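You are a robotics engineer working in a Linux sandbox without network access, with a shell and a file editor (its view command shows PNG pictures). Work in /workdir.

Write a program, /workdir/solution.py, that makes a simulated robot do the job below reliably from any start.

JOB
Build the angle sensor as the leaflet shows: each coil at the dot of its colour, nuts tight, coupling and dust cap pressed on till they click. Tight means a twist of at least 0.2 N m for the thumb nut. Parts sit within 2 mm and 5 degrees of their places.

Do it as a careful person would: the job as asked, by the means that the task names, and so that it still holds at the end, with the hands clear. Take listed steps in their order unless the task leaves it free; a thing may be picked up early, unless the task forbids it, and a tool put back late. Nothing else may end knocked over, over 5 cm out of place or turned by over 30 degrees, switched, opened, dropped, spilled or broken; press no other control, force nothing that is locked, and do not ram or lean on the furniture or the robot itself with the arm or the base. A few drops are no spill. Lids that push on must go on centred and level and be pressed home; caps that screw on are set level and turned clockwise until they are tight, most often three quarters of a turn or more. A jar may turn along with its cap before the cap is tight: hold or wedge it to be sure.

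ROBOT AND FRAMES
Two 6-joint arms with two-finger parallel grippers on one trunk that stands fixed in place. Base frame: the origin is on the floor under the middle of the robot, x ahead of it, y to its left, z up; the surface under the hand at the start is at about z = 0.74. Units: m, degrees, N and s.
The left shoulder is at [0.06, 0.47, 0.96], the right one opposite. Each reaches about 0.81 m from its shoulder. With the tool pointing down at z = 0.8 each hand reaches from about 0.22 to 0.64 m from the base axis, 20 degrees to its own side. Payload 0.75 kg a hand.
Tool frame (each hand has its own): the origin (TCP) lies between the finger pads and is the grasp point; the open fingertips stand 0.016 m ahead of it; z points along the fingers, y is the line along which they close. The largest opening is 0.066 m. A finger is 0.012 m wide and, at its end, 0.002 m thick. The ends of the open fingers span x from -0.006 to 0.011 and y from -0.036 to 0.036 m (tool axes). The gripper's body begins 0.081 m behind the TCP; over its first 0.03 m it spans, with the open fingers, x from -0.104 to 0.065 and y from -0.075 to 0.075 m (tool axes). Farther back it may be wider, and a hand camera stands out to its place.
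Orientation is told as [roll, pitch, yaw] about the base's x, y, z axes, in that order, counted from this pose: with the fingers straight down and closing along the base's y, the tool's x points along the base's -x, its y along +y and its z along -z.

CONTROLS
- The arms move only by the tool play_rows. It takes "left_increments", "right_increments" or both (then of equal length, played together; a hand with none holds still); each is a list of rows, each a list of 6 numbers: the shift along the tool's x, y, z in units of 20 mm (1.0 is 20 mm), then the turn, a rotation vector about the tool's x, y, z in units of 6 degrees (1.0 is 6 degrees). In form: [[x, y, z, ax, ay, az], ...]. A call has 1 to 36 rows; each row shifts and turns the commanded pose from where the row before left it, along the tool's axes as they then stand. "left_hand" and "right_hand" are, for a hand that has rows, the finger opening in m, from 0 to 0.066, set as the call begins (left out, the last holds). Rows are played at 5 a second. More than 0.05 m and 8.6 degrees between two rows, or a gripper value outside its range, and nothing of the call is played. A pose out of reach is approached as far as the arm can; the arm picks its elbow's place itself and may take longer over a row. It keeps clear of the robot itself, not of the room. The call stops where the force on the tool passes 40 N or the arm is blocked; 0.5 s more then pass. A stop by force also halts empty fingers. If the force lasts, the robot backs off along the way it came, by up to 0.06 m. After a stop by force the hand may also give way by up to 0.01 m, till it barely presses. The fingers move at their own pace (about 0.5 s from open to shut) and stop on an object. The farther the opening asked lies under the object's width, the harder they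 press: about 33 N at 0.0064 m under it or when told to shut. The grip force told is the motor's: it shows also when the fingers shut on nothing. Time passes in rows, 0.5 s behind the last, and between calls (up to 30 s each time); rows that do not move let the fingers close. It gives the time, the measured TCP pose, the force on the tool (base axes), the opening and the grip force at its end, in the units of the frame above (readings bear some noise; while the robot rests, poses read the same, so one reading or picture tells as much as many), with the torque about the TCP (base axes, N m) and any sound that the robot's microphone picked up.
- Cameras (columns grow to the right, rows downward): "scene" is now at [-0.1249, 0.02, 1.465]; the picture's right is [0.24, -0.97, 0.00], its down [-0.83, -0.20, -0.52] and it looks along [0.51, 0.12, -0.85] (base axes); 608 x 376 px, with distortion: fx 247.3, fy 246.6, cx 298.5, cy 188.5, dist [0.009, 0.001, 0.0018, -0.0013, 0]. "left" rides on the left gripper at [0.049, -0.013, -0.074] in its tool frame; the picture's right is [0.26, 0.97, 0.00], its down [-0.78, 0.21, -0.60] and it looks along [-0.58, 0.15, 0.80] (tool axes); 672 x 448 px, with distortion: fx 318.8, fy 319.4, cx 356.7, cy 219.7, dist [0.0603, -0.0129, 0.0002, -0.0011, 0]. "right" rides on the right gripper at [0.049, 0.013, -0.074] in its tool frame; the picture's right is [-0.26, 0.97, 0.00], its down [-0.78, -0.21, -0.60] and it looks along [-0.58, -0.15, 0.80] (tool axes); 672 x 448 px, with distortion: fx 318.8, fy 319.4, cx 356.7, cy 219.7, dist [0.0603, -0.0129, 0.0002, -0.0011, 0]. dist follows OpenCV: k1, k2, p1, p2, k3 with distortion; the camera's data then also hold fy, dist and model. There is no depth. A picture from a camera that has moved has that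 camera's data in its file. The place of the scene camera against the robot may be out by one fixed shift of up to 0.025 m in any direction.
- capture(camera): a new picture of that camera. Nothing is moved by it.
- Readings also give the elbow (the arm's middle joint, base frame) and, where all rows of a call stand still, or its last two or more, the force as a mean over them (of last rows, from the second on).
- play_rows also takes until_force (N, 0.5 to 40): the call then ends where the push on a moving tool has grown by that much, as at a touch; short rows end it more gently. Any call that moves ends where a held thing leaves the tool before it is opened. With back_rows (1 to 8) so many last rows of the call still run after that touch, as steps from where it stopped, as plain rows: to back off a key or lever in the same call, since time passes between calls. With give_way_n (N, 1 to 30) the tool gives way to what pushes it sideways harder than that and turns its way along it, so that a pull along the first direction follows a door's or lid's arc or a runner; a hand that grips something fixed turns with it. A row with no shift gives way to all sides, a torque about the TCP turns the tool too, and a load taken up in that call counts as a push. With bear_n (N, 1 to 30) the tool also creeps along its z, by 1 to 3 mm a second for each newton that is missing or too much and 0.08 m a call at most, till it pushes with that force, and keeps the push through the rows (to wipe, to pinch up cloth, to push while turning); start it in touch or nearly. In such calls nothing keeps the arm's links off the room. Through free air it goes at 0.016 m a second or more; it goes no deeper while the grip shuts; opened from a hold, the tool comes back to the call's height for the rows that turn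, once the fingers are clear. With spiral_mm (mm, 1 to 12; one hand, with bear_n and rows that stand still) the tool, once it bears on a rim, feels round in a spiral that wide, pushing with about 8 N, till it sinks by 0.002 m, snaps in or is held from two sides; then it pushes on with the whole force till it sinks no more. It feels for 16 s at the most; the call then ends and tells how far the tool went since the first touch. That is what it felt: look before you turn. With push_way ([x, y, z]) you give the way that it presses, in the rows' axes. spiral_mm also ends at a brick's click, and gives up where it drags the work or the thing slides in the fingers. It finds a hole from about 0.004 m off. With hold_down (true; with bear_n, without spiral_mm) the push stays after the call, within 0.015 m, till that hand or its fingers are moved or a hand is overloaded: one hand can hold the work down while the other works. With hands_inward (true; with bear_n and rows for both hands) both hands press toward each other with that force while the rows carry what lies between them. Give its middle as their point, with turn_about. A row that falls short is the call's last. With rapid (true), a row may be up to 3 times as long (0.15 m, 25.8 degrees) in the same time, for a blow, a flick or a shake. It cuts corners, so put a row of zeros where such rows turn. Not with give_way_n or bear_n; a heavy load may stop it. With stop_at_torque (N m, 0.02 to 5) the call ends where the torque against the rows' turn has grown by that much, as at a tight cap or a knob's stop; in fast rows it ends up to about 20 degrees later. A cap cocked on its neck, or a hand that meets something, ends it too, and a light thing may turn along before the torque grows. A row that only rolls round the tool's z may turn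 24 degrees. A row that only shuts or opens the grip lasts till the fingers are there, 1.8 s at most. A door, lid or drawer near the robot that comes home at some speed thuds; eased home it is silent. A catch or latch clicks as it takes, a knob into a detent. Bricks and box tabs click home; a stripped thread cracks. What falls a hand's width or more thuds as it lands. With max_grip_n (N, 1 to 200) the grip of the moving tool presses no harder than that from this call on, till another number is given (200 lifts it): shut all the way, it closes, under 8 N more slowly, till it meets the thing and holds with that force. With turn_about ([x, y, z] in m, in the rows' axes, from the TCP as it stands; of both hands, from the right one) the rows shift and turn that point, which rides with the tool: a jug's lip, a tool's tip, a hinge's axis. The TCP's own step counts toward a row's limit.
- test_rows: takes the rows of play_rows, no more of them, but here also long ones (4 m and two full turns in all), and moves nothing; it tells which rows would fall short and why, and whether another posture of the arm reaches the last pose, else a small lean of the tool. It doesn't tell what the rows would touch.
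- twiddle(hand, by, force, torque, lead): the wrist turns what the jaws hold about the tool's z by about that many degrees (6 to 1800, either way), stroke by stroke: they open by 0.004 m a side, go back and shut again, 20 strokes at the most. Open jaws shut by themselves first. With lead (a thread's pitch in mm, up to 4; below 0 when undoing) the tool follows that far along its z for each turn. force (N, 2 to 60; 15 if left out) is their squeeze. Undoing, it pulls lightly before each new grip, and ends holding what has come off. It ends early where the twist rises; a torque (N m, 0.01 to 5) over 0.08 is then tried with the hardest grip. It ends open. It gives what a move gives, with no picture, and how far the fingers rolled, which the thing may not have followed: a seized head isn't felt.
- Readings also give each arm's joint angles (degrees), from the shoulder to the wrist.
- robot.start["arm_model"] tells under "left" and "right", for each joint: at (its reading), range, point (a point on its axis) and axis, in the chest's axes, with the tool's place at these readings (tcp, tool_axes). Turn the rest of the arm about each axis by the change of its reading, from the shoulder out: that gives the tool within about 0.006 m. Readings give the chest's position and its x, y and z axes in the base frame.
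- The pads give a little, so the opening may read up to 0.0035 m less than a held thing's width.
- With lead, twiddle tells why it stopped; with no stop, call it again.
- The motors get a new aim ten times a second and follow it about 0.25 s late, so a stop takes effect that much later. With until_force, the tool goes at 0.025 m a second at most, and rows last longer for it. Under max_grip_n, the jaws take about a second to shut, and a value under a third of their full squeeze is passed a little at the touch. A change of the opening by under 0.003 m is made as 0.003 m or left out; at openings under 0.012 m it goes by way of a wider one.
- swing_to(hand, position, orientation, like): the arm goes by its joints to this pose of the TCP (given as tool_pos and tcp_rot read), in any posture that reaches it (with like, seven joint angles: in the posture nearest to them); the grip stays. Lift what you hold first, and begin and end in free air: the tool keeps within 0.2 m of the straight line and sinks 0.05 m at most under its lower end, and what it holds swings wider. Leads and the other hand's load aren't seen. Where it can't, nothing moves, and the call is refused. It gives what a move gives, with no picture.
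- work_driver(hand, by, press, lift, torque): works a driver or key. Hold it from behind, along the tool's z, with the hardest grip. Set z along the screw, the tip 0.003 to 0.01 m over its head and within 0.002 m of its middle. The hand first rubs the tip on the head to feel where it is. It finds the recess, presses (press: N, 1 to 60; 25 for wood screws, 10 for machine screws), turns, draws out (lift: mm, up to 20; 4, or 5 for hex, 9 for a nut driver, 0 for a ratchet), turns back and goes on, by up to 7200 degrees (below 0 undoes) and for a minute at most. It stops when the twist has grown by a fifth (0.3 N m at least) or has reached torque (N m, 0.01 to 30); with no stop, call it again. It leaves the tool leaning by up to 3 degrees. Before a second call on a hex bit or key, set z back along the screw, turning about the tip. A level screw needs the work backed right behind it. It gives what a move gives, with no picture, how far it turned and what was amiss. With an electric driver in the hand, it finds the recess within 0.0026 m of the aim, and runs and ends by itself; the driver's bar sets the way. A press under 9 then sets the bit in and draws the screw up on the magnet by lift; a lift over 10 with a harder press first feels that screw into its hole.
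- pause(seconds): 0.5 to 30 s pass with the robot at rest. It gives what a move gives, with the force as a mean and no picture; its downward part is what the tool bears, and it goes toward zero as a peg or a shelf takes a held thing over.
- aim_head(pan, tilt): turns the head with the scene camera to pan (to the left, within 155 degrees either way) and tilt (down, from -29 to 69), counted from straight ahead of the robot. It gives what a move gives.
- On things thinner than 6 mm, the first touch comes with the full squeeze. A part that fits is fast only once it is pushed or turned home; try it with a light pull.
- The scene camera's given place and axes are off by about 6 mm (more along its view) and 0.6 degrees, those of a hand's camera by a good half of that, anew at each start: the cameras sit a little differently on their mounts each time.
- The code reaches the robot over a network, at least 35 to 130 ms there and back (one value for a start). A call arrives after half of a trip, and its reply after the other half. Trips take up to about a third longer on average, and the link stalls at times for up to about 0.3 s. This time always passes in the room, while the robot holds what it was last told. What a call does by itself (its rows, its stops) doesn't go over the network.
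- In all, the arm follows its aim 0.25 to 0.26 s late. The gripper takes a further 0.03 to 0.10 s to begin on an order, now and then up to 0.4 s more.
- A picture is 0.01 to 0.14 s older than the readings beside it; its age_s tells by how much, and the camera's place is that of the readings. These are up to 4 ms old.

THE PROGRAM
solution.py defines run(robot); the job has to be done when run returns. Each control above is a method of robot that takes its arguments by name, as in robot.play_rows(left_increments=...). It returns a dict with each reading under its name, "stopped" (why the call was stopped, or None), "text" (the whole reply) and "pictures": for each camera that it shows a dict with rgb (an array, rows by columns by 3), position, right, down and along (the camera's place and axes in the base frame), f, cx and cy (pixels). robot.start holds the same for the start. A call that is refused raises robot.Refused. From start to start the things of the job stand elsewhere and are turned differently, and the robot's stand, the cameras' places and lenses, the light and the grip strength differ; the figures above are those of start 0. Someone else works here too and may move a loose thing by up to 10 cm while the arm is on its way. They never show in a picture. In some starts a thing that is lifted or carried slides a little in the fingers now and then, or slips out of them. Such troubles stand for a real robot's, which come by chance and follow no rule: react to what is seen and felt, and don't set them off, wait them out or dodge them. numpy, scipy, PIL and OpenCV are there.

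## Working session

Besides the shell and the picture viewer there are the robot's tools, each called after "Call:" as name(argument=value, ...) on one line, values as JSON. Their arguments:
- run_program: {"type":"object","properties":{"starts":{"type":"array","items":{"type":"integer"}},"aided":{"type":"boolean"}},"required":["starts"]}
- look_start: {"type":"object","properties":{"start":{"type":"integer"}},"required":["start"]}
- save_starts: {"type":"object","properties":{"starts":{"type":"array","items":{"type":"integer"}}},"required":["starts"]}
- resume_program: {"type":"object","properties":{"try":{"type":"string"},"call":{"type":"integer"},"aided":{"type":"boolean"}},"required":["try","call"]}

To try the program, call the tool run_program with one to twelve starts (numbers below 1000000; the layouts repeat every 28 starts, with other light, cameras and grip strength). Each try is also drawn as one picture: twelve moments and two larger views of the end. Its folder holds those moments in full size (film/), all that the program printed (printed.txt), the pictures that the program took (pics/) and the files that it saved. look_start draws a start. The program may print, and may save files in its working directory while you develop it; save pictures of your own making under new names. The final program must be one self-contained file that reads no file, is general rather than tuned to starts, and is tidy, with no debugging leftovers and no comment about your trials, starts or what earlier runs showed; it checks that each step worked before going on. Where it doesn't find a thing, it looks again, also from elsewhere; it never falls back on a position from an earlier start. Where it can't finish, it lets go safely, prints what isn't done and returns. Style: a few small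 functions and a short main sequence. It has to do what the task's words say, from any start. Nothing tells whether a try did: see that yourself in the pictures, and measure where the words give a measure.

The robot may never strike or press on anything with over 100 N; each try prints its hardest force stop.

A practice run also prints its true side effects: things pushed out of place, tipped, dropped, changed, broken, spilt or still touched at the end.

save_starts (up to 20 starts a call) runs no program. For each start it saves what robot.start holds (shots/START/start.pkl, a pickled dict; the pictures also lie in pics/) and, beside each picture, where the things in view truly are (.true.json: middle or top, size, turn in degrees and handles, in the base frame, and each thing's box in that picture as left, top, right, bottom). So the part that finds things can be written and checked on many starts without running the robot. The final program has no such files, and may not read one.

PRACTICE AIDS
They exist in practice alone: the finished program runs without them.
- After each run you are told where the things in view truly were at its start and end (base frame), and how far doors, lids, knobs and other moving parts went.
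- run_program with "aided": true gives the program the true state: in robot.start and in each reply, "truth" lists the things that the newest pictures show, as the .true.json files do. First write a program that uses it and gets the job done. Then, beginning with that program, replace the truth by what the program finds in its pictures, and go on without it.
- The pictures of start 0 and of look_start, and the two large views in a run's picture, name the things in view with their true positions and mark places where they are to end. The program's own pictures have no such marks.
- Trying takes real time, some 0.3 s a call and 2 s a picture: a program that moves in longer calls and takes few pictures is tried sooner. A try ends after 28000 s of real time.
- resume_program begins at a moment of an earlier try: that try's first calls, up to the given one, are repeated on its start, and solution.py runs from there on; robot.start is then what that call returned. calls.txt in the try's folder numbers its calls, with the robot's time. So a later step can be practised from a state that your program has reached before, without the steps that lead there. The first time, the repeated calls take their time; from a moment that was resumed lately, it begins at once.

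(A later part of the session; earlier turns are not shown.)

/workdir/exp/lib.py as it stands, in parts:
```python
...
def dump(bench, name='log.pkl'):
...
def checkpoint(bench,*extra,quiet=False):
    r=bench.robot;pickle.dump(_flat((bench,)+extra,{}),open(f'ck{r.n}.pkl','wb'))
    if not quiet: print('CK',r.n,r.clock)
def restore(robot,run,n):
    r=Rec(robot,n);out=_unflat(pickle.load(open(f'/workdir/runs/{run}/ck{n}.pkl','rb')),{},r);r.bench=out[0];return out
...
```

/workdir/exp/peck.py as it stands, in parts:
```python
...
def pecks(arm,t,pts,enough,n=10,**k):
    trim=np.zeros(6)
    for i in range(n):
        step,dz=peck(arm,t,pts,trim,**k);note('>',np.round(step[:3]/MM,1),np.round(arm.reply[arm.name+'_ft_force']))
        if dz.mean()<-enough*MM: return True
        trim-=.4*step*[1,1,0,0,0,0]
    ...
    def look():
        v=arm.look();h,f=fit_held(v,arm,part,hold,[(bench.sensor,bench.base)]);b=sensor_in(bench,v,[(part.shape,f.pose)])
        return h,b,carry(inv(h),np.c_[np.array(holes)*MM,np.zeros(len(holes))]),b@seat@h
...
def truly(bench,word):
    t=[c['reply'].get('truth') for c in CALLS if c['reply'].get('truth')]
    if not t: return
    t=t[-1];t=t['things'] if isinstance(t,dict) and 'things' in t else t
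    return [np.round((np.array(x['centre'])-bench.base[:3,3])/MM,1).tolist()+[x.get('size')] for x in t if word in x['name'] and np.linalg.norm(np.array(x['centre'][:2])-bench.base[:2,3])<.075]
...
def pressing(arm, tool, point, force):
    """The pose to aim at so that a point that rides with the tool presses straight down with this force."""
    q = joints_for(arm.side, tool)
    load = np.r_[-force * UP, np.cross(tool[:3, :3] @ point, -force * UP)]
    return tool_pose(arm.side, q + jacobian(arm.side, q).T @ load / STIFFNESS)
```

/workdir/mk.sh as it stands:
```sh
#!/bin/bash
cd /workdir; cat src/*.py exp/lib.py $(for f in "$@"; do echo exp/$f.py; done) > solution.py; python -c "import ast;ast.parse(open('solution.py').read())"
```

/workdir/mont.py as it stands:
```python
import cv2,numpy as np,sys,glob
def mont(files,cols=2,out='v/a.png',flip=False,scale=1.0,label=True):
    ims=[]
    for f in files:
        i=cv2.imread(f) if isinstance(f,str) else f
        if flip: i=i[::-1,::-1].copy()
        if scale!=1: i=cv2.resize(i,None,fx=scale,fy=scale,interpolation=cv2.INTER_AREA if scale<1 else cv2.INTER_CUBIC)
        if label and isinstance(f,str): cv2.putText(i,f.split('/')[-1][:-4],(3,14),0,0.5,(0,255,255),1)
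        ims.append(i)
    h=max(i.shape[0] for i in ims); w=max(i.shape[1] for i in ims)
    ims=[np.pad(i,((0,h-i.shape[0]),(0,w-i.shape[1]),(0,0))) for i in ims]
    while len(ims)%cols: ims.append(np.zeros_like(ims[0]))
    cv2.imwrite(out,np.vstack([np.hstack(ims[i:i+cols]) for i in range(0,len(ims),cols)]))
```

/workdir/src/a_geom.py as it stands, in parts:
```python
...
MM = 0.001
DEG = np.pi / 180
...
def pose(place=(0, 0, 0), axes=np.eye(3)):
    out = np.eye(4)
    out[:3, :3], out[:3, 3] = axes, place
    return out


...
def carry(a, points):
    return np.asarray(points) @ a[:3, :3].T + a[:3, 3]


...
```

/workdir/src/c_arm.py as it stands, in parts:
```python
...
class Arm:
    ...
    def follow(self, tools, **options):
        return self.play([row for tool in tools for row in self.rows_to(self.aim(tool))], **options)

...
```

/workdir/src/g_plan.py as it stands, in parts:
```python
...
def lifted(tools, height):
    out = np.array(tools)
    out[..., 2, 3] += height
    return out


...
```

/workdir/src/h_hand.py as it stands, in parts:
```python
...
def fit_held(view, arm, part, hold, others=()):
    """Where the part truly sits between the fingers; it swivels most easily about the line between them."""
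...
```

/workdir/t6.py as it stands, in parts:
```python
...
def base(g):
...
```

```bash
cd /workdir && cat src/e_bench.py src/f_survey.py src/g_plan.py
```

```text
# ---------------------------------------------------------------- the bench: where things are and what is in the way

class Chart:
    """A grid over the table, rows along x and columns along y."""

    def __init__(self, pitch, x=(0.0, 0.96), y=(-0.72, 0.72)):
        self.pitch, self.corner = pitch, np.array([x[0], y[0]])
        self.xy = np.stack(np.meshgrid(np.arange(*x, pitch), np.arange(*y, pitch), indexing="ij"), -1)

    def points(self, z):
        return np.dstack([self.xy, np.full(self.xy.shape[:2], z)])

    def cells(self, points):
        index = np.clip(np.rint((points[..., :2] - self.corner) / self.pitch), 0, np.array(self.xy.shape[:2]) - 1).astype(int)
        return index[..., 0], index[..., 1]


CHART = Chart(3 * MM)
PLATFORM_EDGE, PLATFORM_TOP = 0.185, 0.836


class Bench:
    def __init__(self, robot):
        self.robot = robot
        self.arms = [Arm(robot, name) for name in SIDES]
        self.base, self.sensor, self.parts, self.sightings = None, BASE, [], []
        self.relief = np.full(CHART.xy.shape[:2], PLATFORM_TOP)

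    def things(self, but=()):
        return [(self.sensor, self.base)] + [(p.shape, p.pose) for p in self.parts if p.loose and p not in but]

    def gap(self, points, but=()):
        """How far sets of points (last but one axis) keep from everything on the bench."""
        least = (points[..., 2] - self.relief[CHART.cells(points)]).min(-1)
        flat = points.reshape(-1, 3)
        low, high = flat.min(0) - 0.11, flat.max(0) + 0.11
        for shape, place in self.things(but):
            if (low < place[:3, 3]).all() and (place[:3, 3] < high).all():
                least = np.minimum(least, shape.gap(carry(inv(place), points)))
        return least

    def clearance(self, tools, cloud, but=()):
        """The gap of a cloud of points that rides with the tool, for each of a stack of tool poses."""
        tools = np.asarray(tools)
        points = cloud @ np.swapaxes(tools[:, :3, :3], 1, 2) + tools[:, None, :3, 3]
        return np.concatenate([self.gap(points[k:k + 40], but) for k in range(0, len(points), 40)])

    def travel(self, arm, tool, load=np.zeros((0, 3))):
        """Takes the tool to a pose in free air, arching over what lies between."""
        start, end = arm.goal, joints_for(arm.side, tool)
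        cloud = np.vstack([gripper_points(arm.side, arm.width), load])
        best = None
        for arch in np.array([0, 4, 8, 14, 22, 32]) * DEG:
            def at(t):
                return tool_pose(arm.side, start + t * (end - start) - [0, arch * np.sin(np.pi * t), 0, 0, 0, 0])
            probes = [at(t) for t in np.linspace(0, 1, 25)]
            gaps = self.clearance(probes, cloud)
            merit = min((gaps - min(gaps[0], gaps[-1], 0.03)).min(), -0.003) - 0.001 * arch
            if best is None or merit > best[0]:
                steps = abs(np.array([step_between(a, b) for a, b in zip(probes, probes[1:])]))
                count = max(np.linalg.norm(steps[:, :3], axis=1).sum() / 0.032, np.linalg.norm(steps[:, 3:], axis=1).sum() / (6 * DEG))
                t = np.linspace(0, 1, int(count) + 2)[1:]
                best = merit, [at(k) for k in t - 0.04 * np.sin(2 * np.pi * t)]
            if merit > -0.004:
                break
        arm.follow(best[1])
        arm.learn()

    def park(self, arm):
        self.travel(arm, parked(arm))


def parked(arm):
    return pose([0.28, -0.46 * arm.side, 1.02], DOWN)


def tool_axes(heading, tilt, roll=0.0):
    """Tool axes with the fingers leaning from straight down toward a heading."""
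    angles = np.stack(np.broadcast_arrays(heading, -np.asarray(tilt), roll), -1)
    return Rotation.from_euler("ZYZ", angles.reshape(-1, 3)).as_matrix() @ DOWN


def stack(places, axes):
    out = np.tile(np.eye(4), (len(axes), 1, 1))
    out[:, :3, :3], out[:, :3, 3] = axes, places
    return out


def heading_to(arm, point):
    way = np.asarray(point)[..., :2] - shoulder(arm.side)[:2]
    return np.arctan2(way[..., 1], way[..., 0])


def viewpoints(bench, arm, target, distances, rolls=(0,), margin=0.03):
    """Safe tool poses from which the hand camera has the target in the clear part of its picture."""
    grid = np.meshgrid(np.arange(-75, 76, 25) * DEG, np.arange(-20, 51, 10) * DEG, np.array(rolls) * DEG, distances)
    swerve, tilt, roll, distance = (g.ravel() for g in grid)
    axes = tool_axes(heading_to(arm, target) + swerve, tilt, roll)
    ahead = carry(arm.mount, np.outer(distance, unit(np.array([0, -0.29, 1]))))
    tools = stack(target - (axes @ ahead[..., None])[..., 0], axes)
    tools = tools[arm.room(tools) > 2 * DEG]
    return tools[bench.clearance(tools, gripper_points(arm.side, OPEN)) > margin] if len(tools) else tools


# ---------------------------------------------------------------- finding the base and calibrating the arms

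def find_fixture(view):
    """A rough pose of the base, from the blue plate that shows round it, and how well that fits."""
    pixels = view.pixels(CHART.points(BASE_TOP - 5 * MM))
    red, green, blue = np.moveaxis(view.sample(view.smooth, pixels) + 12, -1, 0)
    blueness = np.clip(np.log(blue / np.maximum(red, green)) / 0.1 - 1, -1, 1)
    blueness *= view.shows(pixels.reshape(-1, 2)).reshape(blueness.shape)
    offsets = np.stack(np.mgrid[-50:51, -50:51], -1) * CHART.pitch / MM
    best = (-np.inf,)
    for yaw in np.arange(-90, 90, 4) * DEG:
        beyond = (abs(offsets @ rot_z(yaw)[:2, :2]) - FIXTURE).max(-1)
        blue_part = (beyond < 0) & (np.linalg.norm(offsets, axis=-1) > 70)
        rest = (beyond < 18) & ~blue_part
        match = cv2.filter2D(blueness.astype(np.float32), -1, (blue_part / blue_part.sum() - rest / rest.sum()) / 2)
        cell = np.unravel_index(match.argmax(), match.shape)
        best = max(best, (match[cell], yaw, cell))
    return pose(np.r_[CHART.xy[best[2]], BASE_TOP], rot_z(best[1])), best[0]


def sight_base(bench, arm):
    """Looks at the base with a camera whose pose is still uncertain and notes what it sees."""
    view = arm.look()
    rough, _ = find_fixture(view)
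    guesses = [rough @ pose(axes=rot_z(a * DEG)) for a in (0, -4, 4, 180, 176, 184)]
    if any(s[0] is arm for s in bench.sightings):
        guesses = [bench.base] + guesses
    best = None
    for guess in guesses:
        fit = search_shape(view, BASE, guess, spread_of(12, 4, lever=guess[:3, 3] - view.camera[:3, 3]), reach=22, count=2,
                           reaches=(8, 6, 4, 3, 3, 2, 2, 1.5))
        if best is None or fit.score > best.score:
            best = fit
        if best.score > 0.55 and bench.sightings:
            break
    DEBUG.append(dict(tag="base", h=arm.name, view=view, fit=best, w=arm.width))
    if best.score > 0.36 and best.count > 250:
        noise = np.linalg.inv(best.information) + spread_of(0.2, 0.05)
        bench.sightings.append((arm, view.read_joints, inv(view.camera) @ best.pose, np.linalg.cholesky(np.linalg.inv(noise)).T))
        if len(bench.sightings) == 1:
            bench.base = best.pose
        calibrate(bench)


def calibrate(bench):
    """Finds the base's pose, the joints' offsets and the cameras' mounts that explain all sightings."""
    sigma = np.tile(np.r_[np.array([1, 1, 1, 2.5, 2.5, 3]) * DEG, [2.2 * MM] * 3, [0.35 * DEG] * 3], 2)
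    first = pose(np.r_[bench.base[:2, 3], BASE_TOP], rot_z(yaw_of(bench.base)))

    def adopt(x):
        bench.base = nudged(first, np.array([x[0], x[1], 0, 0, 0, x[2]]) * 0.01)
        for arm, values in zip(bench.arms, (x[3:] * sigma).reshape(2, 12)):
            arm.goal = arm.goal + values[:6] - arm.offsets
            arm.offsets, arm.mount = values[:6], nudged(arm.nominal_mount, values[6:])

    def misfit(x):
        adopt(x)
        return np.concatenate([x[3:]] + [
            weight @ step_between(bench.base, tool_pose(arm.side, joints + arm.offsets) @ arm.mount @ seen)
            for arm, joints, seen, weight in bench.sightings])

    now = np.concatenate([np.r_[arm.offsets, step_between(arm.nominal_mount, arm.mount)] for arm in bench.arms])
    adopt(least_squares(misfit, np.r_[0, 0, 0, now / sigma], loss="soft_l1", f_scale=2, max_nfev=25).x)


def find_base(bench):
    """Finds the base with the head camera, then calibrates each arm on it from varied postures."""
    found = []
    for pan, tilt in ((0, 50), (0, 40), (25, 50), (-25, 50)):
        bench.robot.aim_head(pan=pan, tilt=tilt)
        picture = bench.robot.capture(camera="scene")["pictures"]["scene"]
        found.append(find_fixture(View(picture, camera_pose(picture))))
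        DEBUG.append(dict(tag="scene", view=View(picture, camera_pose(picture)), found=found[-1]))
        if found[-1][1] > 0.45:
            break
    bench.base = max(found, key=lambda f: f[1])[0]
    behind = CHART.xy - bench.base[:2, 3]
    bench.relief[(behind[..., 0] > 0.16) & (abs(behind[..., 1]) < 0.25)] = 1.0
    for arm in sorted(bench.arms, key=lambda a: np.linalg.norm(shoulder(a.side) - bench.base[:3, 3])):
        tools = viewpoints(bench, arm, bench.base[:3, 3], (0.22, 0.27, 0.33, 0.39), (-140, -90, -45, 0, 45, 90, 140), 0.045)
        eyes = (tools @ arm.mount)[:, :3, 3] - bench.base[:3, 3]
        quality = unit(eyes)[:, 2] / np.linalg.norm(eyes, axis=1)
        joints = joints_for(arm.side, tools) * [3, 2, 2, 1.5, 1.5, 0.7]
        chosen = [np.argmax(quality * (1 - 0.3 * abs(joints[:, 5])))]
        while len(chosen) < 9:
            apart = np.linalg.norm(joints[:, None] - joints[chosen], axis=-1).min(1)
            chosen.append(np.argmax(apart * quality ** 2))
        for index in chosen[:1] + sorted(chosen[1:], key=lambda k: joints[k, 5]):
            bench.travel(arm, tools[index])
            sight_base(bench, arm)
        bench.park(arm)


# ---------------------------------------------------------------- looking over the table

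WORK_AREA = Chart(25 * MM, (0.2, 0.78), (-0.55, 0.6)).points(TABLE + 0.01).reshape(-1, 3)


def well_seen(bench, arm, tool, points):
    """Which points the hand camera would show steeply, near enough and past the sensor."""
    camera = tool @ arm.mount
    rays = points - camera[:3, 3]
    good = (np.linalg.norm(rays, axis=1) < 0.42) & (unit(rays)[:, 2] < -0.68)
    pixels = arm.lens.pixels(points, camera)
    for margin in ((25, 25), (-25, 25), (0, -25)):
        good &= arm.lens.shows(pixels + margin)
    return good


def survey_poses(bench, points):
    """For each arm, a few tool poses that between them show all the points."""
    options = []
    for arm in bench.arms:
        grid = np.meshgrid(np.arange(-30, 91, 10) * DEG, np.arange(0.25, 0.7, 0.06), [0.95, 1.0], np.array([-15, 0, 15]) * DEG,
                           np.array([-30, 0, 30]) * DEG)
        heading, out, z, tilt, swerve = (g.ravel() for g in grid)
        heading = heading * arm.side
        places = shoulder(arm.side) * [1, 1, 0] + np.c_[out * np.cos(heading), out * np.sin(heading), z]
        tools = stack(places, tool_axes(heading + swerve, tilt))
        tools = tools[(arm.room(tools) > 2 * DEG) & (places[:, 0] > 0.22) & (places[:, 1] * arm.side < 0.1)]
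        tools = tools[bench.clearance(tools, gripper_points(arm.side, OPEN)[::5]) > 0.04]
        options += [(arm, tool, well_seen(bench, arm, tool, points)) for tool in tools]
    covers, wanted, chosen = np.array([o[2] for o in options]), np.ones(len(points)), []
    while True:
        best = np.argmax(covers @ wanted)
        if covers[best] @ wanted < min(4, len(points) / 2):
            return sorted(chosen, key=lambda o: (o[0].side, heading_to(o[0], o[1][:3, 3]) * o[0].side))
        chosen.append(options[best][:2])
        wanted[covers[best]] = 0


# ---------------------------------------------------------------- choosing grasps

TILTS = np.array([-50, -40, -30, -20, -10, 0, 6, 12, 18, 24, 29, 33, 37, 40, 43, 46, 50, 55, 60, 70]) * DEG
HEADINGS = np.arange(0, 360, 7.5) * DEG
SLACK = 4 * MM
Grasp = namedtuple("Grasp", "cost arm hold")


def pinch_point(tilt):
    """Where on the fingertips a part is taken: nearer the lower corner the more the tool leans."""
    lean = np.clip(np.asarray(tilt) / (40 * DEG), -1, 1)
    return np.stack([4 + 2 * lean, 0 * lean, 12.8 - 0.5 * abs(lean)], -1) * MM


def holds(kind):
    """Tool poses in the part's frame, by tilt and heading."""
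    tilt, heading = (g.ravel() for g in np.meshgrid(TILTS, HEADINGS, indexing="ij"))
    axes = tool_axes(heading, tilt)
    return stack(kind.grip - (axes @ pinch_point(tilt)[..., None])[..., 0], axes).reshape(len(TILTS), -1, 4, 4)


def backed(tools, distance):
    """The tool drawn back half along its fingers and half upward."""
    out = np.array(tools)
    out[..., :3, 3] += distance * unit(UP - out[..., :3, 2])
    return out


def lifted(tools, height):
    out = np.array(tools)
    out[..., 2, 3] += height
    return out


def access_cost(bench, arm, part, tools, lift):
    """How awkward it is to hold the part with these tool poses, to come there open, and to lift it that high."""
    flat = tools.reshape(-1, 4, 4)
    way = [flat, backed(flat, 0.02), backed(flat, 0.05), lifted(flat, lift)]
    room = np.min([arm.room(w) for w in way + [lifted(flat, -2 * MM)]], 0)
    cost = np.full(len(flat), np.inf)
    good = np.flatnonzero((room > 0) & (flat[:, 2, 2] < -0.4))
    if len(good):
        cloud = gripper_points(arm.side, part.kind.width + 2 * SLACK)
        gap = np.min([bench.clearance(w[good], cloud[::stride], [part]) for w, stride in zip(way, (1, 2, 3, 3))], 0)
        cost[good] = np.exp(np.minimum((2 - gap / MM) / 1.5, 5)) + np.exp(-room[good] / (2 * DEG)) + (1 + flat[good, 2, 2]) * 3
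    return cost.reshape(tools.shape[:-2])


def stances(part):
    """The poses that the part may be taken to have."""
    over = part.pose @ pose([0, 0, height_of(part.kind)], rot_y(np.pi))
    return [p for p in [part.pose] + [over] * part.kind.flips if p[2, 2] > -0.5]


def best_grasp(bench, part, goal, lift, arms=None):
    """The easiest grasp that takes the part from where it is to the goal, and the part's pose that goes with it."""
    options, best = holds(part.kind), (Grasp(np.inf, None, None), part.pose)
    for arm in arms or bench.arms:
        there = None
        for stance in stances(part):
            here = access_cost(bench, arm, part, stance @ options, 0.05)
            if there is None and np.isfinite(here).any():
                there = access_cost(bench, arm, part, goal @ options, lift)
                there = there if part.kind.keyed else there.min(1, keepdims=True)
            if there is not None:
                cost = here + there + 0.3 * (TILTS < 0)[:, None]
                index = np.unravel_index(cost.argmin(), cost.shape)
                if cost[index] < best[0].cost:
                    best = Grasp(cost[index], arm, options[index]), stance
    return best


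def best_turn(bench, arm, part, goal, hold, lift):
    """The goal turned about its axis so that the hand that holds the part has the most room."""
    if part.kind.keyed:
        return goal
    goals = np.array([goal @ pose(axes=rot_z(a)) for a in np.arange(0, 360, 4) * DEG])
    return goals[access_cost(bench, arm, part, goals @ hold, lift).argmin()]
```

```bash
cd /workdir && cat src/h_hand.py exp/lib.py exp/peck.py exp/e15.py dev.py
```

```text
# ---------------------------------------------------------------- taking, carrying and setting down

class Mishap(Exception):
    """A step did not work and is to be tried afresh."""


def settle(arm, tool, points, sideways, height=1.5 * MM, tries=5):
    """Corrects the tool's pose until points that ride with it are that near their places."""
    for attempt in range(tries + 1):
        miss = carry(arm.tool, points).reshape(-1, 3) - carry(tool, points)
        if attempt == tries or (np.linalg.norm(miss[:, :2], axis=1).max() < sideways and abs(miss[:, 2].mean()) < height):
            note("settle", attempt, miss.mean(0) / MM)
            return
        arm.move(tool)
        arm.learn()


def glide(arm, tool, stride=10 * MM):
    arm.move(tool, stride)
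    arm.learn()


def fit_loose(bench, view, part):
    spread = spread_of([3, 3, 0.7], [1.5, 1.5, 4])
    return search_shape(view, part.shape, part.pose, spread, bench.things([part]), reach=14)


def fit_held(view, arm, part, hold, others=()):
    """Where the part truly sits between the fingers; it swivels most easily about the line between them."""
    tool = view.camera @ inv(arm.mount)
    guess = tool @ inv(hold)
    lever = guess[:3, 3] - carry(guess, part.kind.grip)
    spread = spread_of([2, 0.6, 2], [1.5, 6, 2], tool[:3, :3], lever)
    fit = search_shape(view, part.shape, guess, spread, others, reach=14, reaches=(8, 6, 4, 3, 2, 2, 1.5))
    DEBUG.append(dict(tag="held", h=arm.name, view=view, w=arm.width, fit=fit, kind=part.kind.name))
    note("held", fit.score, fit.count, step_between(inv(hold), inv(tool) @ fit.pose) / [MM, MM, MM, DEG, DEG, DEG])
    return inv(fit.pose) @ tool, fit


def outline_points(part, hold):
    """Points on the held part, in the tool's frame."""
    return carry(inv(hold), part.shape.points[::3])


def take(bench, part, goal, lift):
    """Picks the part up with a grasp that suits the goal; returns the arm and the tool's pose on the part."""
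    grasp, part.pose = best_grasp(bench, part, goal, lift)
    arm, hold = grasp.arm, grasp.hold
    note("take", part.kind.name, arm.name, grasp.cost, np.arccos(-hold[2, 2]) / DEG)
    for other in bench.arms:
        if other is not arm and np.linalg.norm(other.tool[:3, 3] - parked(other)[:3, 3]) > 0.03:
            bench.park(other)
    arm.grip(OPEN)
    bench.travel(arm, backed(part.pose @ hold, 0.05))
    view = arm.look()
    fit = fit_loose(bench, view, part)
    DEBUG.append(dict(tag="loose", h=arm.name, view=view, w=arm.width, fit=fit, kind=part.kind.name))
    note("loose", fit.score, fit.count, step_between(part.pose, fit.pose) / [MM, MM, MM, DEG, DEG, DEG])
    part.pose = fit.pose
    tool, tips = part.pose @ hold, pinch_point(0)
    arm.move(backed(tool, 0.02), 10 * MM, opening=part.kind.width + 2 * SLACK, max_grip_n=part.kind.force)
    arm.learn()
    settle(arm, backed(tool, 0.02), tips, 1.5 * MM, 3 * MM)
    glide(arm, tool, 5 * MM)
    settle(arm, tool, tips, 1.2 * MM, 1.0 * MM)
    arm.grip(0)
    hold = inv(part.pose) @ arm.tool
    note("gripped", arm.width / MM, arm.reply[arm.name + "_gripper_force"])
    part.loose = False
    glide(arm, lifted(tool, 0.05))
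    hold, _ = fit_held(arm.look(), arm, part, hold)
    return arm, hold


def sensor_in(bench, view, others=()):
    """The sensor's pose as this picture has it, which takes out what the calibration leaves."""
    fit = fit_shape(view, bench.sensor, bench.base, spread_of(0.8, 0.15), others, reaches=(4, 3, 2, 1.5))
    DEBUG.append(dict(tag="sensor", view=view, fit=fit))
    note("sensor", fit.score, fit.count, step_between(bench.base, fit.pose) / [MM, MM, MM, DEG, DEG, DEG])
    return fit.pose


def let_go(bench, arm, part):
    arm.goal = arm.joints
    arm.way[:] = 0
    here = arm.tool
    arm.follow([here] * 2)
    arm.grip(part.kind.width + 2 * SLACK)
    glide(arm, backed(here, 0.05))


import pickle, time
def dump(bench, name='log.pkl'):
    out=[]
    for d in DEBUG:
        d=dict(d)
        if 'view' in d:
            v=d.pop('view'); d['pic']=dict(rgb=cv2.imencode('.png',v.rgb,[cv2.IMWRITE_PNG_COMPRESSION,1])[1],f=v.matrix[0,0],fy=v.matrix[1,1],cx=v.matrix[0,2],cy=v.matrix[1,2],dist=v.dist)
            d['camera']=v.camera; d['free']=np.packbits(v.free); d['read']=getattr(v,'read_joints',None)
        if d.get('fit') is not None: d['fit']=tuple(d['fit'])
        out.append(d)
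    pickle.dump(dict(calls=CALLS,log=out,base=bench.base,arms={a.name:dict(offsets=a.offsets,mount=a.mount,nominal=a.nominal_mount) for a in bench.arms}),open(name,'wb'))
def preload(bench,n,run='010'):
    D=pickle.load(open(f'/workdir/runs/{run}_start{n}/log.pkl','rb'));bench.base=D['base']
    for a in bench.arms:
        a.offsets,a.mount=D['arms'][a.name]['offsets'],D['arms'][a.name]['mount'];a.goal=a.joints
def snap(arm,tag,**k):
    v=arm.look();DEBUG.append(dict(tag=tag,h=arm.name,view=v,w=arm.width,**k));return v
def note(*a):
    print(*[np.round(x,2).tolist() if isinstance(x,(float,np.ndarray)) else x for x in a])
def start0(bench):
    preload(bench,0)
    bench.relief[:]=0.74;bench.relief[CHART.xy[...,0]<PLATFORM_EDGE]=PLATFORM_TOP;bench.relief[(CHART.xy[...,0]>.625)&(CHART.xy[...,1]<.23)&(CHART.xy[...,1]>-.22)]=1.0
    loc=carry(inv(bench.base),CHART.points(0));bench.relief[(abs(loc[...,0])<.083)&(abs(loc[...,1])<.106)]=.752
    P=lambda k,x,y,z=.74,yaw=0,c=None:Part(k,pose([x,y,z],rot_z(yaw*DEG)),c)
    bench.parts=[P(BEARING,.515,-.138),P(BEARING,.571,-.111),P(COIL,.328,.26,.746,c='red'),P(COIL,.262,.366,c='yellow'),P(COIL,.266,.177,.746,c='blue'),P(COIL,.418,.148,c='red'),P(COIL,.247,.225,c='yellow'),P(COIL,.317,.411,c='blue'),
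      P(SHAFT,.5765,.025),P(SPACER,.5433,.1135),P(SPACER,.47,-.17),P(SPACER,.612,.326),P(BOARD,.2995,-.2954,.75,-65.6),P(PLATE,.4888,-.3194,.74,-174.2),P(NUT,.2725,.082),P(NUT,.241,.006),P(NUT,.248,-.043),P(CAP,.2873,-.1447),P(COUPLING,.2307,-.123)]
CALLS=[]
class Rec:
    def __init__(s,robot,n=0): s.robot,s.start,s.Refused,s.n,s.bench=robot,robot.start,robot.Refused,n,None
    def __getattr__(s,name):
        def call(**k):
            r=getattr(s.robot,name)(**k);s.n+=1;s.clock=r.get('clock')
            CALLS.append(dict(n=s.n,name=name,args={a:b for a,b in k.items()},reply={a:b for a,b in r.items() if a!='pictures'},cmd={a.name:a.command.copy() for a in s.bench.arms} if s.bench else None))
            return r
        return call
import io,sys
KINDS_BY_NAME=lambda:{k.name:k for k in globals().values() if isinstance(k,Kind)}
def _flat(o,memo):
    if isinstance(o,Rec): return ('@robot',)
    if isinstance(o,Kind): return ('@kind',o.name)
    if isinstance(o,dict): return {k:_flat(v,memo) for k,v in o.items() if k!='pictures'}
    if isinstance(o,tuple) and hasattr(o,'_fields'): return ('@nt',type(o).__name__,[_flat(v,memo) for v in o])
    if isinstance(o,(list,tuple)): return type(o)(_flat(v,memo) for v in o)
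    if type(o).__name__ in globals() and type(o) is globals()[type(o).__name__] and hasattr(o,'__dict__'):
        if id(o) in memo: return ('@ref',id(o))
        memo[id(o)]=1;return ('@obj',type(o).__name__,id(o),_flat(o.__dict__,memo))
    return o
def _unflat(o,memo,robot):
    if isinstance(o,tuple) and o and isinstance(o[0],str) and o[0][:1]=='@':
        if o[0]=='@robot': return robot
        if o[0]=='@kind': return KINDS_BY_NAME()[o[1]]
        if o[0]=='@nt': return globals()[o[1]](*[_unflat(v,memo,robot) for v in o[2]])
        if o[0]=='@ref': return memo[o[1]]
        c=globals()[o[1]];x=memo[o[2]]=c.__new__(c);x.__dict__.update(_unflat(o[3],memo,robot));return x
    if isinstance(o,dict): return {k:_unflat(v,memo,robot) for k,v in o.items()}
    if isinstance(o,(list,tuple)): return type(o)(_unflat(v,memo,robot) for v in o)
    return o
def checkpoint(bench,*extra,quiet=False):
    r=bench.robot;pickle.dump(_flat((bench,)+extra,{}),open(f'ck{r.n}.pkl','wb'))
    if not quiet: print('CK',r.n,r.clock)
def restore(robot,run,n):
    r=Rec(robot,n);out=_unflat(pickle.load(open(f'/workdir/runs/{run}/ck{n}.pkl','rb')),{},r);r.bench=out[0];return out
def recorded(robot):
    r=Rec(robot);r.bench=Bench(r);return r.bench
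STIFFNESS = np.array([3, 4.7, 4, 1, 2.4, 0.2]) / DEG
def leaning(arm, tool, depth):
    """The pose to aim at so that the shoulder alone presses down by this much."""
    q = joints_for(arm.side, tool)
    return tool_pose(arm.side, q + np.eye(6)[1] * depth / np.linalg.norm(tool[:2, 3] - shoulder(arm.side)[:2]))
def peck(arm, touch, holes, trim, wiggle=1.3*MM, force=5, twist=0):
    centre=carry(touch,holes).mean(0)
    def moved(step):
        return pose(centre+step[:3],turn(step[3:]))@pose(-centre)@touch
    def down(t,f=1): return leaning(arm,pressing(arm,t,holes.mean(0),force*f*.5),force*f*.5*MM)
    at=moved(trim)
    arm.goal=arm.joints
    path=[lifted(at,5*MM)]*2+[lifted(at,2.5*MM),at,down(at,.5),down(at)]
    if wiggle: path+=[down(moved(trim+np.r_[np.array(polar(wiggle,a)),0,0,0,twist*np.sin(a*DEG*1.5)])) for a in (0,90,180,270,360,450)]+[path[-1]]
    arm.follow(path)
    now=carry(arm.tool,holes);want=carry(touch,holes)
    step=np.r_[(now-want).mean(0),0,0,turn_of(arm.tool[:3,:3]@touch[:3,:3].T)[2]]
    return step,(now-want)[:,2]
def press(bench,arm,point,ax,opening,force):
    arm.grip(opening);tip=np.array([.004,0,.016]);t=pose(point-ax@tip,ax)
    glide(arm,lifted(t,.006));settle(arm,lifted(t,.006),tip,1*MM)
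    arm.move(t,2*MM)
    for F in (force*.4,force*.7,force,force):
        arm.move(pressing(arm,pose(np.r_[t[:2,3],arm.tool[2,3]],ax),tip,F),3*MM);r=arm.reply
        note('F',F,(carry(arm.tool,tip)-point)/MM,np.round(r[arm.name+'_ft_force']),r['stopped'] or '',[l for l in r['text'].split('\n') if 'sound' in l or 'click' in l or 'hear' in l])
        if r['stopped']: arm.command=arm.reading;break
    arm.goal=arm.joints;arm.move(lifted(t,.005));arm.move(backed(t,.05));arm.grip(OPEN)
def hover(bench,arm,part,hold,seat,up):
    goal=best_turn(bench,arm,part,bench.base@seat,hold,up+.01);seat=inv(bench.base)@goal
    bench.travel(arm,lifted(goal@hold,up+.01),outline_points(part,hold))
    v=arm.look();hold,f=fit_held(v,arm,part,hold,[(bench.sensor,bench.base)]);b=sensor_in(bench,v,[(part.shape,f.pose)])
    pts=carry(inv(hold),[[0,0,0.]]);home=b@seat@hold
    glide(arm,lifted(home,up+.005),3*MM);settle(arm,lifted(home,up+.005),pts,1.5*MM,1.2*MM,2)
    return hold,home,pts,seat
def pecks(arm,t,pts,enough,n=10,**k):
    trim=np.zeros(6)
    for i in range(n):
        step,dz=peck(arm,t,pts,trim,**k);note('>',np.round(step[:3]/MM,1),np.round(arm.reply[arm.name+'_ft_force']))
        if dz.mean()<-enough*MM: return True
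        trim-=.4*step*[1,1,0,0,0,0]
def shaft_lean(bench,v,others=()):
    g=bench.base@pose([0,0,.0]);fits=[fit_shape(v,SHAFT.shape,g,spread_of([.7,.7,1],[5,5,.1]),others,start=nudged(g,np.r_[0,0,0,polar(r*DEG,a),0])) for r,a in [(0,0)]+[(4.5,a) for a in range(0,360,45)]]
    f=max(fits,key=lambda f:f.score);DEBUG.append(dict(tag='lean',view=v,fit=f));note('lean',f.score,f.count,step_between(g,f.pose)/[MM,MM,MM,DEG,DEG,DEG]);return f.pose
def insert(bench,arm,part,hold,seat,reach,holes=((0,0),),shaft=None,keep=False):
    k=part.kind;goal=best_turn(bench,arm,part,bench.base@seat,hold,reach+.02);seat=inv(bench.base)@goal
    if shaft is None: bench.travel(arm,lifted(goal@hold,reach+.02),outline_points(part,hold))
    else:
        tip=carry(shaft,[0,0,.079]);up=tip[2]-goal[2,3];off=(tip-goal[:3,3])*[1,1,0]
        bench.travel(arm,shifted(goal@hold,off+UP*(up+.015)),outline_points(part,hold))
        v=arm.look();hold,f=fit_held(v,arm,part,hold,[(bench.sensor,bench.base),(SHAFT.shape,shaft)])
        glide(arm,shifted(goal@hold,off+UP*(up+.006)),4*MM);glide(arm,shifted(goal@hold,.6*off+UP*(up-.006)),3*MM)
        glide(arm,shifted(goal@hold,.3*off+UP*(up-.016)),3*MM)
    glide(arm,lifted(goal@hold,reach+.007),4*MM)
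    def look():
        v=arm.look();h,f=fit_held(v,arm,part,hold,[(bench.sensor,bench.base)]);b=sensor_in(bench,v,[(part.shape,f.pose)])
        return h,b,carry(inv(h),np.c_[np.array(holes)*MM,np.zeros(len(holes))]),b@seat@h
    trim=np.zeros(6)
    for n in range(30):
        if n%4==0:
            if n: arm.goal=arm.joints;glide(arm,lifted(home,reach+.006),4*MM)
            hold,base,pts,home=look()
            glide(arm,lifted(home,reach+.005),3*MM);settle(arm,lifted(home,reach+.005),pts,1.5*MM,1.2*MM,2);trim*=.5
        step,z=peck(arm,lifted(home,reach),pts,trim,twist=(len(holes)>1)*1*DEG)
        note('>',np.round(step[:2]/MM,1),round(step[5]/DEG,1),np.round(z/MM,1),np.round(arm.reply[arm.name+'_ft_force']))
        if z.mean()<-2.5*MM: break
        trim-=.4*step*[1,1,0,0,0,len(holes)>1]
    else: snap(arm,'fail');raise Mishap
    checkpoint(bench,arm,part,hold,home,pts)
    if keep: return home
    for a in range(4):
        arm.goal=arm.joints;here=arm.tool;left=(carry(here,pts)-carry(home,pts))[:,2].mean()
        path=line_between(here,home,3*MM)+[leaning(arm,home,3*MM)]
        if a: path=[shifted(p,np.r_[np.array(polar(1.2*MM,90*i)),0]) for i,p in enumerate(path+path[-1:]*4)]+path[-1:]
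        arm.follow(path);m=(carry(arm.tool,pts)-carry(home,pts));note('down',m.ravel()/MM,arm.reply[arm.name+'_ft_force'])
        if m[:,2].mean()<2*MM: break
    v=arm.look();fit_held(v,arm,part,hold,[(bench.sensor,base)])
    let_go(bench,arm,part);arm.grip(OPEN)
    placed(bench,arm.look(),part,seat)
    bench.sensor=bench.sensor.joined(part.shape,seat[:3,3])
    checkpoint(bench)
def mount(bench,part,at,z,reach,**kw):
    seat=pose(np.array([*at,z])*MM)
    arm,hold=take(bench,part,bench.base@seat,reach*MM+.02);return arm,hold,insert(bench,arm,part,hold,seat,reach*MM,**kw)
def view_shaft(bench,arm):
    tools=viewpoints(bench,arm,bench.base[:3,3]+[0,0,.05],(.16,.2),margin=.02);eyes=(tools@arm.mount)[:,:3,3]-bench.base[:3,3]
    bench.travel(arm,tools[np.argmax(unit(eyes)[:,2])]);t=bench.sensor.pieces
    rest=Shape([u for u in t[0] if np.hypot(u[0],u[1])>.01 or u[4]>.02 or 0.0155<u[4]<.0165]);return shaft_lean(bench,arm.look(),[(rest,bench.base)])
_note=note
def note(*a):
    if a[0]!='settle': _note(*a)
def truly(bench,word):
    t=[c['reply'].get('truth') for c in CALLS if c['reply'].get('truth')]
    if not t: return
    t=t[-1];t=t['things'] if isinstance(t,dict) and 'things' in t else t
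    return [np.round((np.array(x['centre'])-bench.base[:3,3])/MM,1).tolist()+[x.get('size')] for x in t if word in x['name'] and np.linalg.norm(np.array(x['centre'][:2])-bench.base[:2,3])<.075]
def placed(bench,v,part,seat,sp=([1,1,2],[6,6,.1])):
    g=bench.base@seat;b=fit_shape(v,bench.sensor,bench.base,spread_of(.8,.15),[(part.shape,g)]).pose;g=b@seat
    f=max((fit_shape(v,part.shape,g,spread_of(*sp),[(bench.sensor,b)],start=nudged(g,np.r_[0,0,0,s,0]*DEG)) for s in ([0,0],[5,0],[-5,0],[0,5],[0,-5])),key=lambda f:f.score)
    DEBUG.append(dict(tag='placed',view=v,fit=f,kind=part.kind.name));note('PLACED',f.score,np.round(step_between(g,f.pose)/[MM,MM,MM,DEG,DEG,DEG],1),truly(bench,part.kind.name));return bench.base@inv(b)@f.pose
def pressing(arm, tool, point, force):
    """The pose to aim at so that a point that rides with the tool presses straight down with this force."""
    q = joints_for(arm.side, tool)
    load = np.r_[-force * UP, np.cross(tool[:3, :3] @ point, -force * UP)]
    return tool_pose(arm.side, q + jacobian(arm.side, q).T @ load / STIFFNESS)
def run(robot):
    bench,=restore(robot,'025_start0',231);P=bench.parts
    try:
        part=P[1];part.kind=part.kind._replace(force=40)
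        arm,hold=take(bench,part,bench.base@pose([0,0,.059]),.04)
        hold,home,pts,seat=hover(bench,arm,part,hold,pose([0,0,.059]),.02)
        if not pecks(arm,lifted(home,.02),pts,2.5): raise Mishap
        checkpoint(bench,arm,part,hold,home,pts,seat)
        for F in (5,5,8,8,12,12,16,20):
            ok=pecks(arm,lifted(home,.009),pts,2.5,1,force=F);v=snap(arm,'s');note(F,truly(bench,'shaft')[0][:3],truly(bench,'bearing')[-1][:3])
            if ok: break
        else: raise Mishap
        pecks(arm,lifted(home,.003),pts,1.5,3)
        fit_held(arm.look(),arm,part,hold,[(bench.sensor,bench.base)]);note(truly(bench,'bearing'))
        let_go(bench,arm,part)
        press(bench,arm,bench.base[:3,3]+[0,0,.069],home[:3,:3],.02,25)
        placed(bench,arm.look(),part,pose([0,0,.055]));bench.sensor=bench.sensor.joined(part.shape,[0,0,.055]);checkpoint(bench)
        part=P[14];part.kind=part.kind._replace(force=40)
        arm,hold=take(bench,part,bench.base@pose(np.r_[RODS[1],55]*MM),.03)
        hold,home,pts,seat=hover(bench,arm,part,hold,pose(np.r_[RODS[1],52]*MM),.0054)
        pecks(arm,lifted(home,.0054),pts,2.5,4)
        fit_held(arm.look(),arm,part,hold,[(bench.sensor,bench.base)]);note(truly(bench,'nut'))
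        checkpoint(bench,arm,part,hold,home,pts,seat)
    except Mishap: pass
    finally: dump(bench)
__n=note
def note(*a):
    if a[0] not in('loose','gripped','sensor'): __n(*a)
import pickle,sys,glob,time
for _f in sorted(glob.glob('/workdir/src/*.py')): exec(compile(open(_f).read(),_f,'exec'))
from mont import mont
np.set_printoptions(precision=2,suppress=True,linewidth=200)
def campose(p):
    U,_,V=np.linalg.svd(np.stack([p['right'],p['down'],p['along']],1)); return pose(p['position'],U@V)
def darkmask(v):
    d=(v.smooth.max(2)<62).astype(np.uint8); d=cv2.morphologyEx(d,cv2.MORPH_OPEN,np.ones((5,5)))
    n,lab=cv2.connectedComponents(d); m=np.isin(lab,[l for l in set(lab[330,[5,100,570,666]])|set(lab[440,[60,150,560,620]]) if l])
    v.free&=1-cv2.dilate(m.astype(np.uint8),np.ones((7,7)))
def draw(v,items,s=2,crop=None,others=()):
    im=cv2.resize(v.rgb[...,::-1],None,fx=s,fy=s,interpolation=cv2.INTER_CUBIC)
    allp=[]
    for sh,T in items:
        e=visible_edges(v,sh,T,[o for o in list(items)+list(others) if o[1] is not T])
        allp.append(e.pixels)
        for p in e.pixels: cv2.circle(im,tuple(np.rint(((p+.5)*s-.5)*16).astype(int)),14,(255,0,255),-1,cv2.LINE_AA,4)
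    if crop:
        P=np.vstack(allp); c=(P.min(0)+P.max(0))/2*s if len(P) else np.array([300,200])*s
        im=cv2.getRectSubPix(im,(crop,crop) if np.isscalar(crop) else crop,tuple(map(float,np.rint(c))))
    return im
def refine(fn,G,obs,free,spread=None,reaches=(4,3,2,1.5,1.5),gs=2.0,shared=False):
    """obs: list of [view,pose,others]; refines the geometry G[free] with each pose free (prior: spread)."""
    G=dict(G);n=len(free);prior=np.linalg.inv(spread_of(20,10) if spread is None else spread);G0=dict(G);P0=[o[1].copy() for o in obs]
    for reach in reaches:
        S=fn(G);D=[]
        for k in free:
            g=dict(G);g[k]+=1e-4;D.append(fn(g))
        rows=[]
        for o in obs:
            v,T=o[:2];e=visible_edges(v,S,T,o[2] if len(o)>2 else ())
            off,w=find_edges(v,e,reach);eye=carry(inv(T),v.camera[:3,3]);J=edge_gains(v,e,T[:3,3])
            p0=S.outline(eye)[0];Jg=[]
            for d in D:
                p1=d.outline(eye)[0]
                Jg.append((((p1-p0)[e.index]@T[:3,:3].T)*J[:,:3]).sum(1)/1e-4 if len(p1)==len(p0) else 0*off)
            rows.append((np.c_[np.array(Jg).T,J],off,w))
        x=np.zeros((len(obs),n+6))
        for it in range(3):
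            H=np.eye(n)/gs**2;b=np.array([G0[k]-G[k] for k in free])/gs**2;st=[]
            for (J,off,w),xi,o,p0 in zip(rows,x,obs,P0):
                t=w/(1+((off-J@xi)/(0.45*reach))**2)**2;A=J.T@(t[:,None]*J);c=J.T@(t*off);A[n:,n:]+=prior;c[n:]-=prior@step_between(p0,o[1])
                K=np.linalg.inv(A[n:,n:]);H+=A[:n,:n]-A[:n,n:]@K@A[n:,:n];b+=c[:n]-A[:n,n:]@K@c[n:];st.append((K,A,c))
            g=np.linalg.solve(H,b)
            x=np.array([np.r_[g,K@(c[n:]-A[n:,:n]@g)] for K,A,c in st])
        for k,d in zip(free,g): G[k]+=d
        for o,xi in zip(obs,x): o[1]=nudged(o[1],xi[n:])
    sd=np.sqrt(np.diag(np.linalg.inv(H)))
    print(', '.join('%s=%.2f'%(k,G[k])+('(%.1f)'%s if s>0.1 else '') for k,s in zip(free,sd)))
    return G
class FakeRobot:
    def __init__(s,n): s.start=pickle.load(open(f'/workdir/shots/{n}/start.pkl','rb'))
def load(folder,name='log.pkl'):
    D=pickle.load(open(f'{folder}/{name}','rb'))
    for d in D['log']:
        if 'pic' in d:
            d['pic']['rgb']=cv2.imdecode(d['pic']['rgb'],1)
    return D
def mkview(d,D=None):
    v=View(d['pic'],d['camera']);v.free=np.unpackbits(d['free'])[:v.free.size].reshape(v.free.shape)
    if D is not None and d.get('read') is not None:
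        a=D['arms'][d['h']];v.camera=tool_pose(SIDES[d['h']],d['read']+a['offsets'])@a['mount']
    return v
def truth(n):
    import json;seen={}
    for f in glob.glob(f'/workdir/shots/{n%28}/pics/*.true.json'):
        for t in json.load(open(f))['things']: seen[(t['name'],tuple(t['centre']))]=t
    return list(seen.values())
def remask(v,d,D):
    a=Arm.__new__(Arm);a.width=d['w'];a.mount=D['arms'][d['h']]['mount'];v.free[:]=0;v.free[3:-3,3:-3]=1;a.mask_fingers(v);return v
def surveys(n,run='010'):
    D=load(f'runs/{run}_start{n}');return D,[remask(mkview(d,D),d,D) for d in D['log'] if d['tag']=='survey']
def crop_up(v,p,size_mm,out=260,im=None,s=1):
    """crop round point p, turned so that world up is up"""
    c=v.pixels(np.array(p));u=v.pixels(np.array(p)+[0,0,.01])-c;k=out/(size_mm*MM*319/np.linalg.norm(v.camera[:3,3]-p))
    M=cv2.getRotationMatrix2D(tuple(map(float,(c+.5)*s-.5)),np.degrees(np.arctan2(u[0],-u[1])),k/s);M[:,2]+=out/2-((c+.5)*s-.5)
    return cv2.warpAffine((255*(v.rgb[...,::-1]/255.)**.75).astype(np.uint8) if im is None else im,M,(out,out),flags=cv2.INTER_CUBIC)
```

```bash
cd /workdir && ls; ls runs | tail -20; cat runs/027_start0/printed.txt; ls runs/027_start0 runs/027_start0/film; cat mont.py; cat t19.py; ls v | head -50
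```

```text
cams7.pkl
cams7b.pkl
dev.py
exp
mk.sh
mont.py
pics
runs
shots
solution.py
src
start0
t1.py
t10.py
t11.py
t12.py
t13.py
t14.py
t15.py
t16.py
t17.py
t18.py
t19.py
t2.py
t20.py
t21.py
t22.py
t23.py
t24.py
t25.py
t26.py
t27.py
t3.py
t4.py
t5.py
t6.py
t7.py
t8.py
t9.py
v
010_start22
010_start3
010_start6
011_start0
012_start0
013_start0
014_start0
015_start0
016_start0
017_start0
018_start0
019_start0
020_start0
021_start0
022_start0
023_start0
024_start0
025_start0
026_start0
027_start0
take bearing right 4.33 10.0
held 0.7 159 [0.65, -0.21, -0.36, 0.19, -0.31, 0.06]
held 0.61 159 [-0.25, 0.14, 0.3, -1.34, -1.59, -0.49]
> [0.1, -0.9, -7.9] [9.0, 11.0, -2.0]
CK 249 379.8
> [1.3, -0.1, 0.7] [6.0, 7.0, 4.0]
5 [0.9, 0.7, 41.0] [2.9, 0.7, 74.0]
> [0.9, 0.7, -0.1] [7.0, 9.0, 2.0]
5 [0.9, 0.7, 41.0] [1.9, 1.7, 74.0]
> [1.0, 0.7, -0.4] [5.0, 8.0, 4.0]
8 [0.9, 0.7, 41.0] [1.9, 1.7, 74.0]
> [0.6, 0.6, -0.7] [6.0, 8.0, 6.0]
8 [0.9, 0.7, 41.0] [1.9, 1.7, 74.0]
> [0.6, 0.6, -2.5] [6.0, 8.0, 5.0]
12 [0.9, 0.7, 41.0] [1.9, 1.7, 72.0]
> [0.6, 0.6, -2.9] [7.0, 8.0, 5.0]
12 [0.9, 0.7, 41.0] [1.9, 0.7, 71.0]
> [1.2, 1.8, 3.0] [5.0, 6.0, 2.0]
> [0.4, 0.7, 2.3] [3.0, 5.0, 3.0]
> [0.3, 0.4, 2.0] [7.0, 10.0, 3.0]
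held 0.71 153 [0.13, -0.14, -0.21, 0.77, -0.58, 0.28]
[[1.9, 0.7, 70.0, [0.032, 0.032, 0.01]]]
F 10.0 [1.05, -1.97, 5.55] [0.0, -2.0, 16.0]  []
F 17.5 [1.13, -1.85, 5.27] [1.0, -2.0, 23.0]  []
F 25 [1.6, -1.96, 5.15] [4.0, 4.0, 30.0]  []
F 25 [1.46, -2.07, 4.95] [4.0, 3.0, 29.0]  []
PLACED 0.63 [0.0, 0.2, 5.9, 4.4, -4.5, 0.0] [[0.9, 0.7, 69.0, [0.032, 0.032, 0.01]]]
CK 283 None
take thumb nut left 0.03 0.0
held 0.74 65 [-1.38, 0.09, 0.44, -0.8, -2.35, -0.06]
held 0.7 64 [0.78, -0.13, -0.36, 0.55, 4.92, -0.05]
> [-0.1, -0.6, 0.0] [-4.0, 3.0, 4.0]
> [0.0, -0.1, 0.1] [-4.0, 5.0, 4.0]
> [-0.1, -0.3, 0.1] [-7.0, 8.0, 5.0]
> [0.0, -0.4, 0.0] [1.0, 0.0, 6.0]
held 0.7 64 [0.45, -0.19, 0.05, 0.25, 2.0, -0.03]
[[-29.1, 52.7, 64.0, [0.026, 0.026, 0.014]]]
CK 302 None
runs/027_start0:
calls.txt
ck249.pkl
ck283.pkl
ck302.pkl
film
film.png
log.pkl
pics
printed.txt
solution.py

runs/027_start0/film:
00_345s.png
01_371s.png
02_371s.png
03_393s.png
04_393s.png
05_414s.png
06_414s.png
07_443s.png
08_443s.png
09_467s.png
10_467s.png
11_471s.png
import cv2,numpy as np,sys,glob
def mont(files,cols=2,out='v/a.png',flip=False,scale=1.0,label=True):
    ims=[]
    for f in files:
        i=cv2.imread(f) if isinstance(f,str) else f
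        if flip: i=i[::-1,::-1].copy()
        if scale!=1: i=cv2.resize(i,None,fx=scale,fy=scale,interpolation=cv2.INTER_AREA if scale<1 else cv2.INTER_CUBIC)
        if label and isinstance(f,str): cv2.putText(i,f.split('/')[-1][:-4],(3,14),0,0.5,(0,255,255),1)
        ims.append(i)
    h=max(i.shape[0] for i in ims); w=max(i.shape[1] for i in ims)
    ims=[np.pad(i,((0,h-i.shape[0]),(0,w-i.shape[1]),(0,0))) for i in ims]
    while len(ims)%cols: ims.append(np.zeros_like(ims[0]))
    cv2.imwrite(out,np.vstack([np.hstack(ims[i:i+cols]) for i in range(0,len(ims),cols)]))
from dev import *
C=Chart(1.6*MM,(0.15,0.85),(-0.62,0.66));P=C.points(0.742);ims=[]
for n in(0,3,6,15,21,22):
    D,V=surveys(n);best=np.zeros(P.shape[:2]);out=np.zeros(P.shape,np.uint8)
    for v in V:
        px=v.pixels(P);r=P-v.camera[:3,3];q=(-unit(r)[...,2])**2*v.shows(px.reshape(-1,2)).reshape(best.shape)
        m=q>best;out[m]=v.sample(v.rgb,px)[m];best[m]=q[m]
    ims.append(out[::-1,::-1,::-1].copy())
    for x in np.arange(.2,.85,.1):
        for y in np.arange(-.6,.65,.1): cv2.circle(ims[-1],(int((.66-y)/C.pitch),int((.85-x)/C.pitch)),1,(255,0,255),-1)
mont(ims,2)
a.png
b.png
c.png
```

View /workdir/start0/pics/000_scene.png

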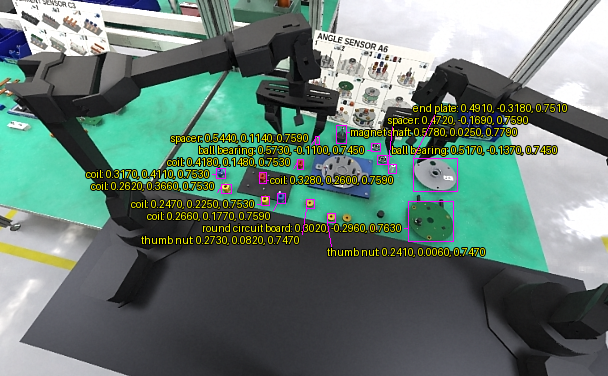

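```bash
cd /workdir && cat > exp/e16.py <<'E'
def run(robot):
    bench,arm,part,hold,home,pts,seat=restore(robot,'027_start0',249);P=bench.parts
    try:
        pecks(arm,lifted(home,.009),pts,2.5,2,force=5)
        def state(tag):
            v=arm.look();h,f=fit_held(v,arm,part,hold,[(bench.sensor,bench.base)])
            note(tag,np.round((carry(arm.tool,pts)[0]-bench.base[:3,3])/MM,1),np.round(arm.reply[arm.name+'_ft_force']),'tilt',np.round(f.pose[:2,2]/DEG,1),truly(bench,'shaft')[0][:3],truly(bench,'bearing')[-1][:3],[l for l in arm.reply['text'].split('\n') if 'sound' in l or 'click' in l])
        for F in (4,8,12,12,16,16,20,25,25):
            z=(carry(arm.tool,pts)-carry(home,pts))[0,2]
            t=lifted(home,z)
            arm.follow([pressing(arm,t,pts[0],F)]*3);state(F)
        checkpoint(bench,arm,part,hold,home,pts,seat)
    except Mishap: pass
    finally: dump(bench)
__n=note
def note(*a):
    if a[0] not in('loose','gripped','sensor','held'): __n(*a)
E
./mk.sh peck e16
```

```text
(no output)
```

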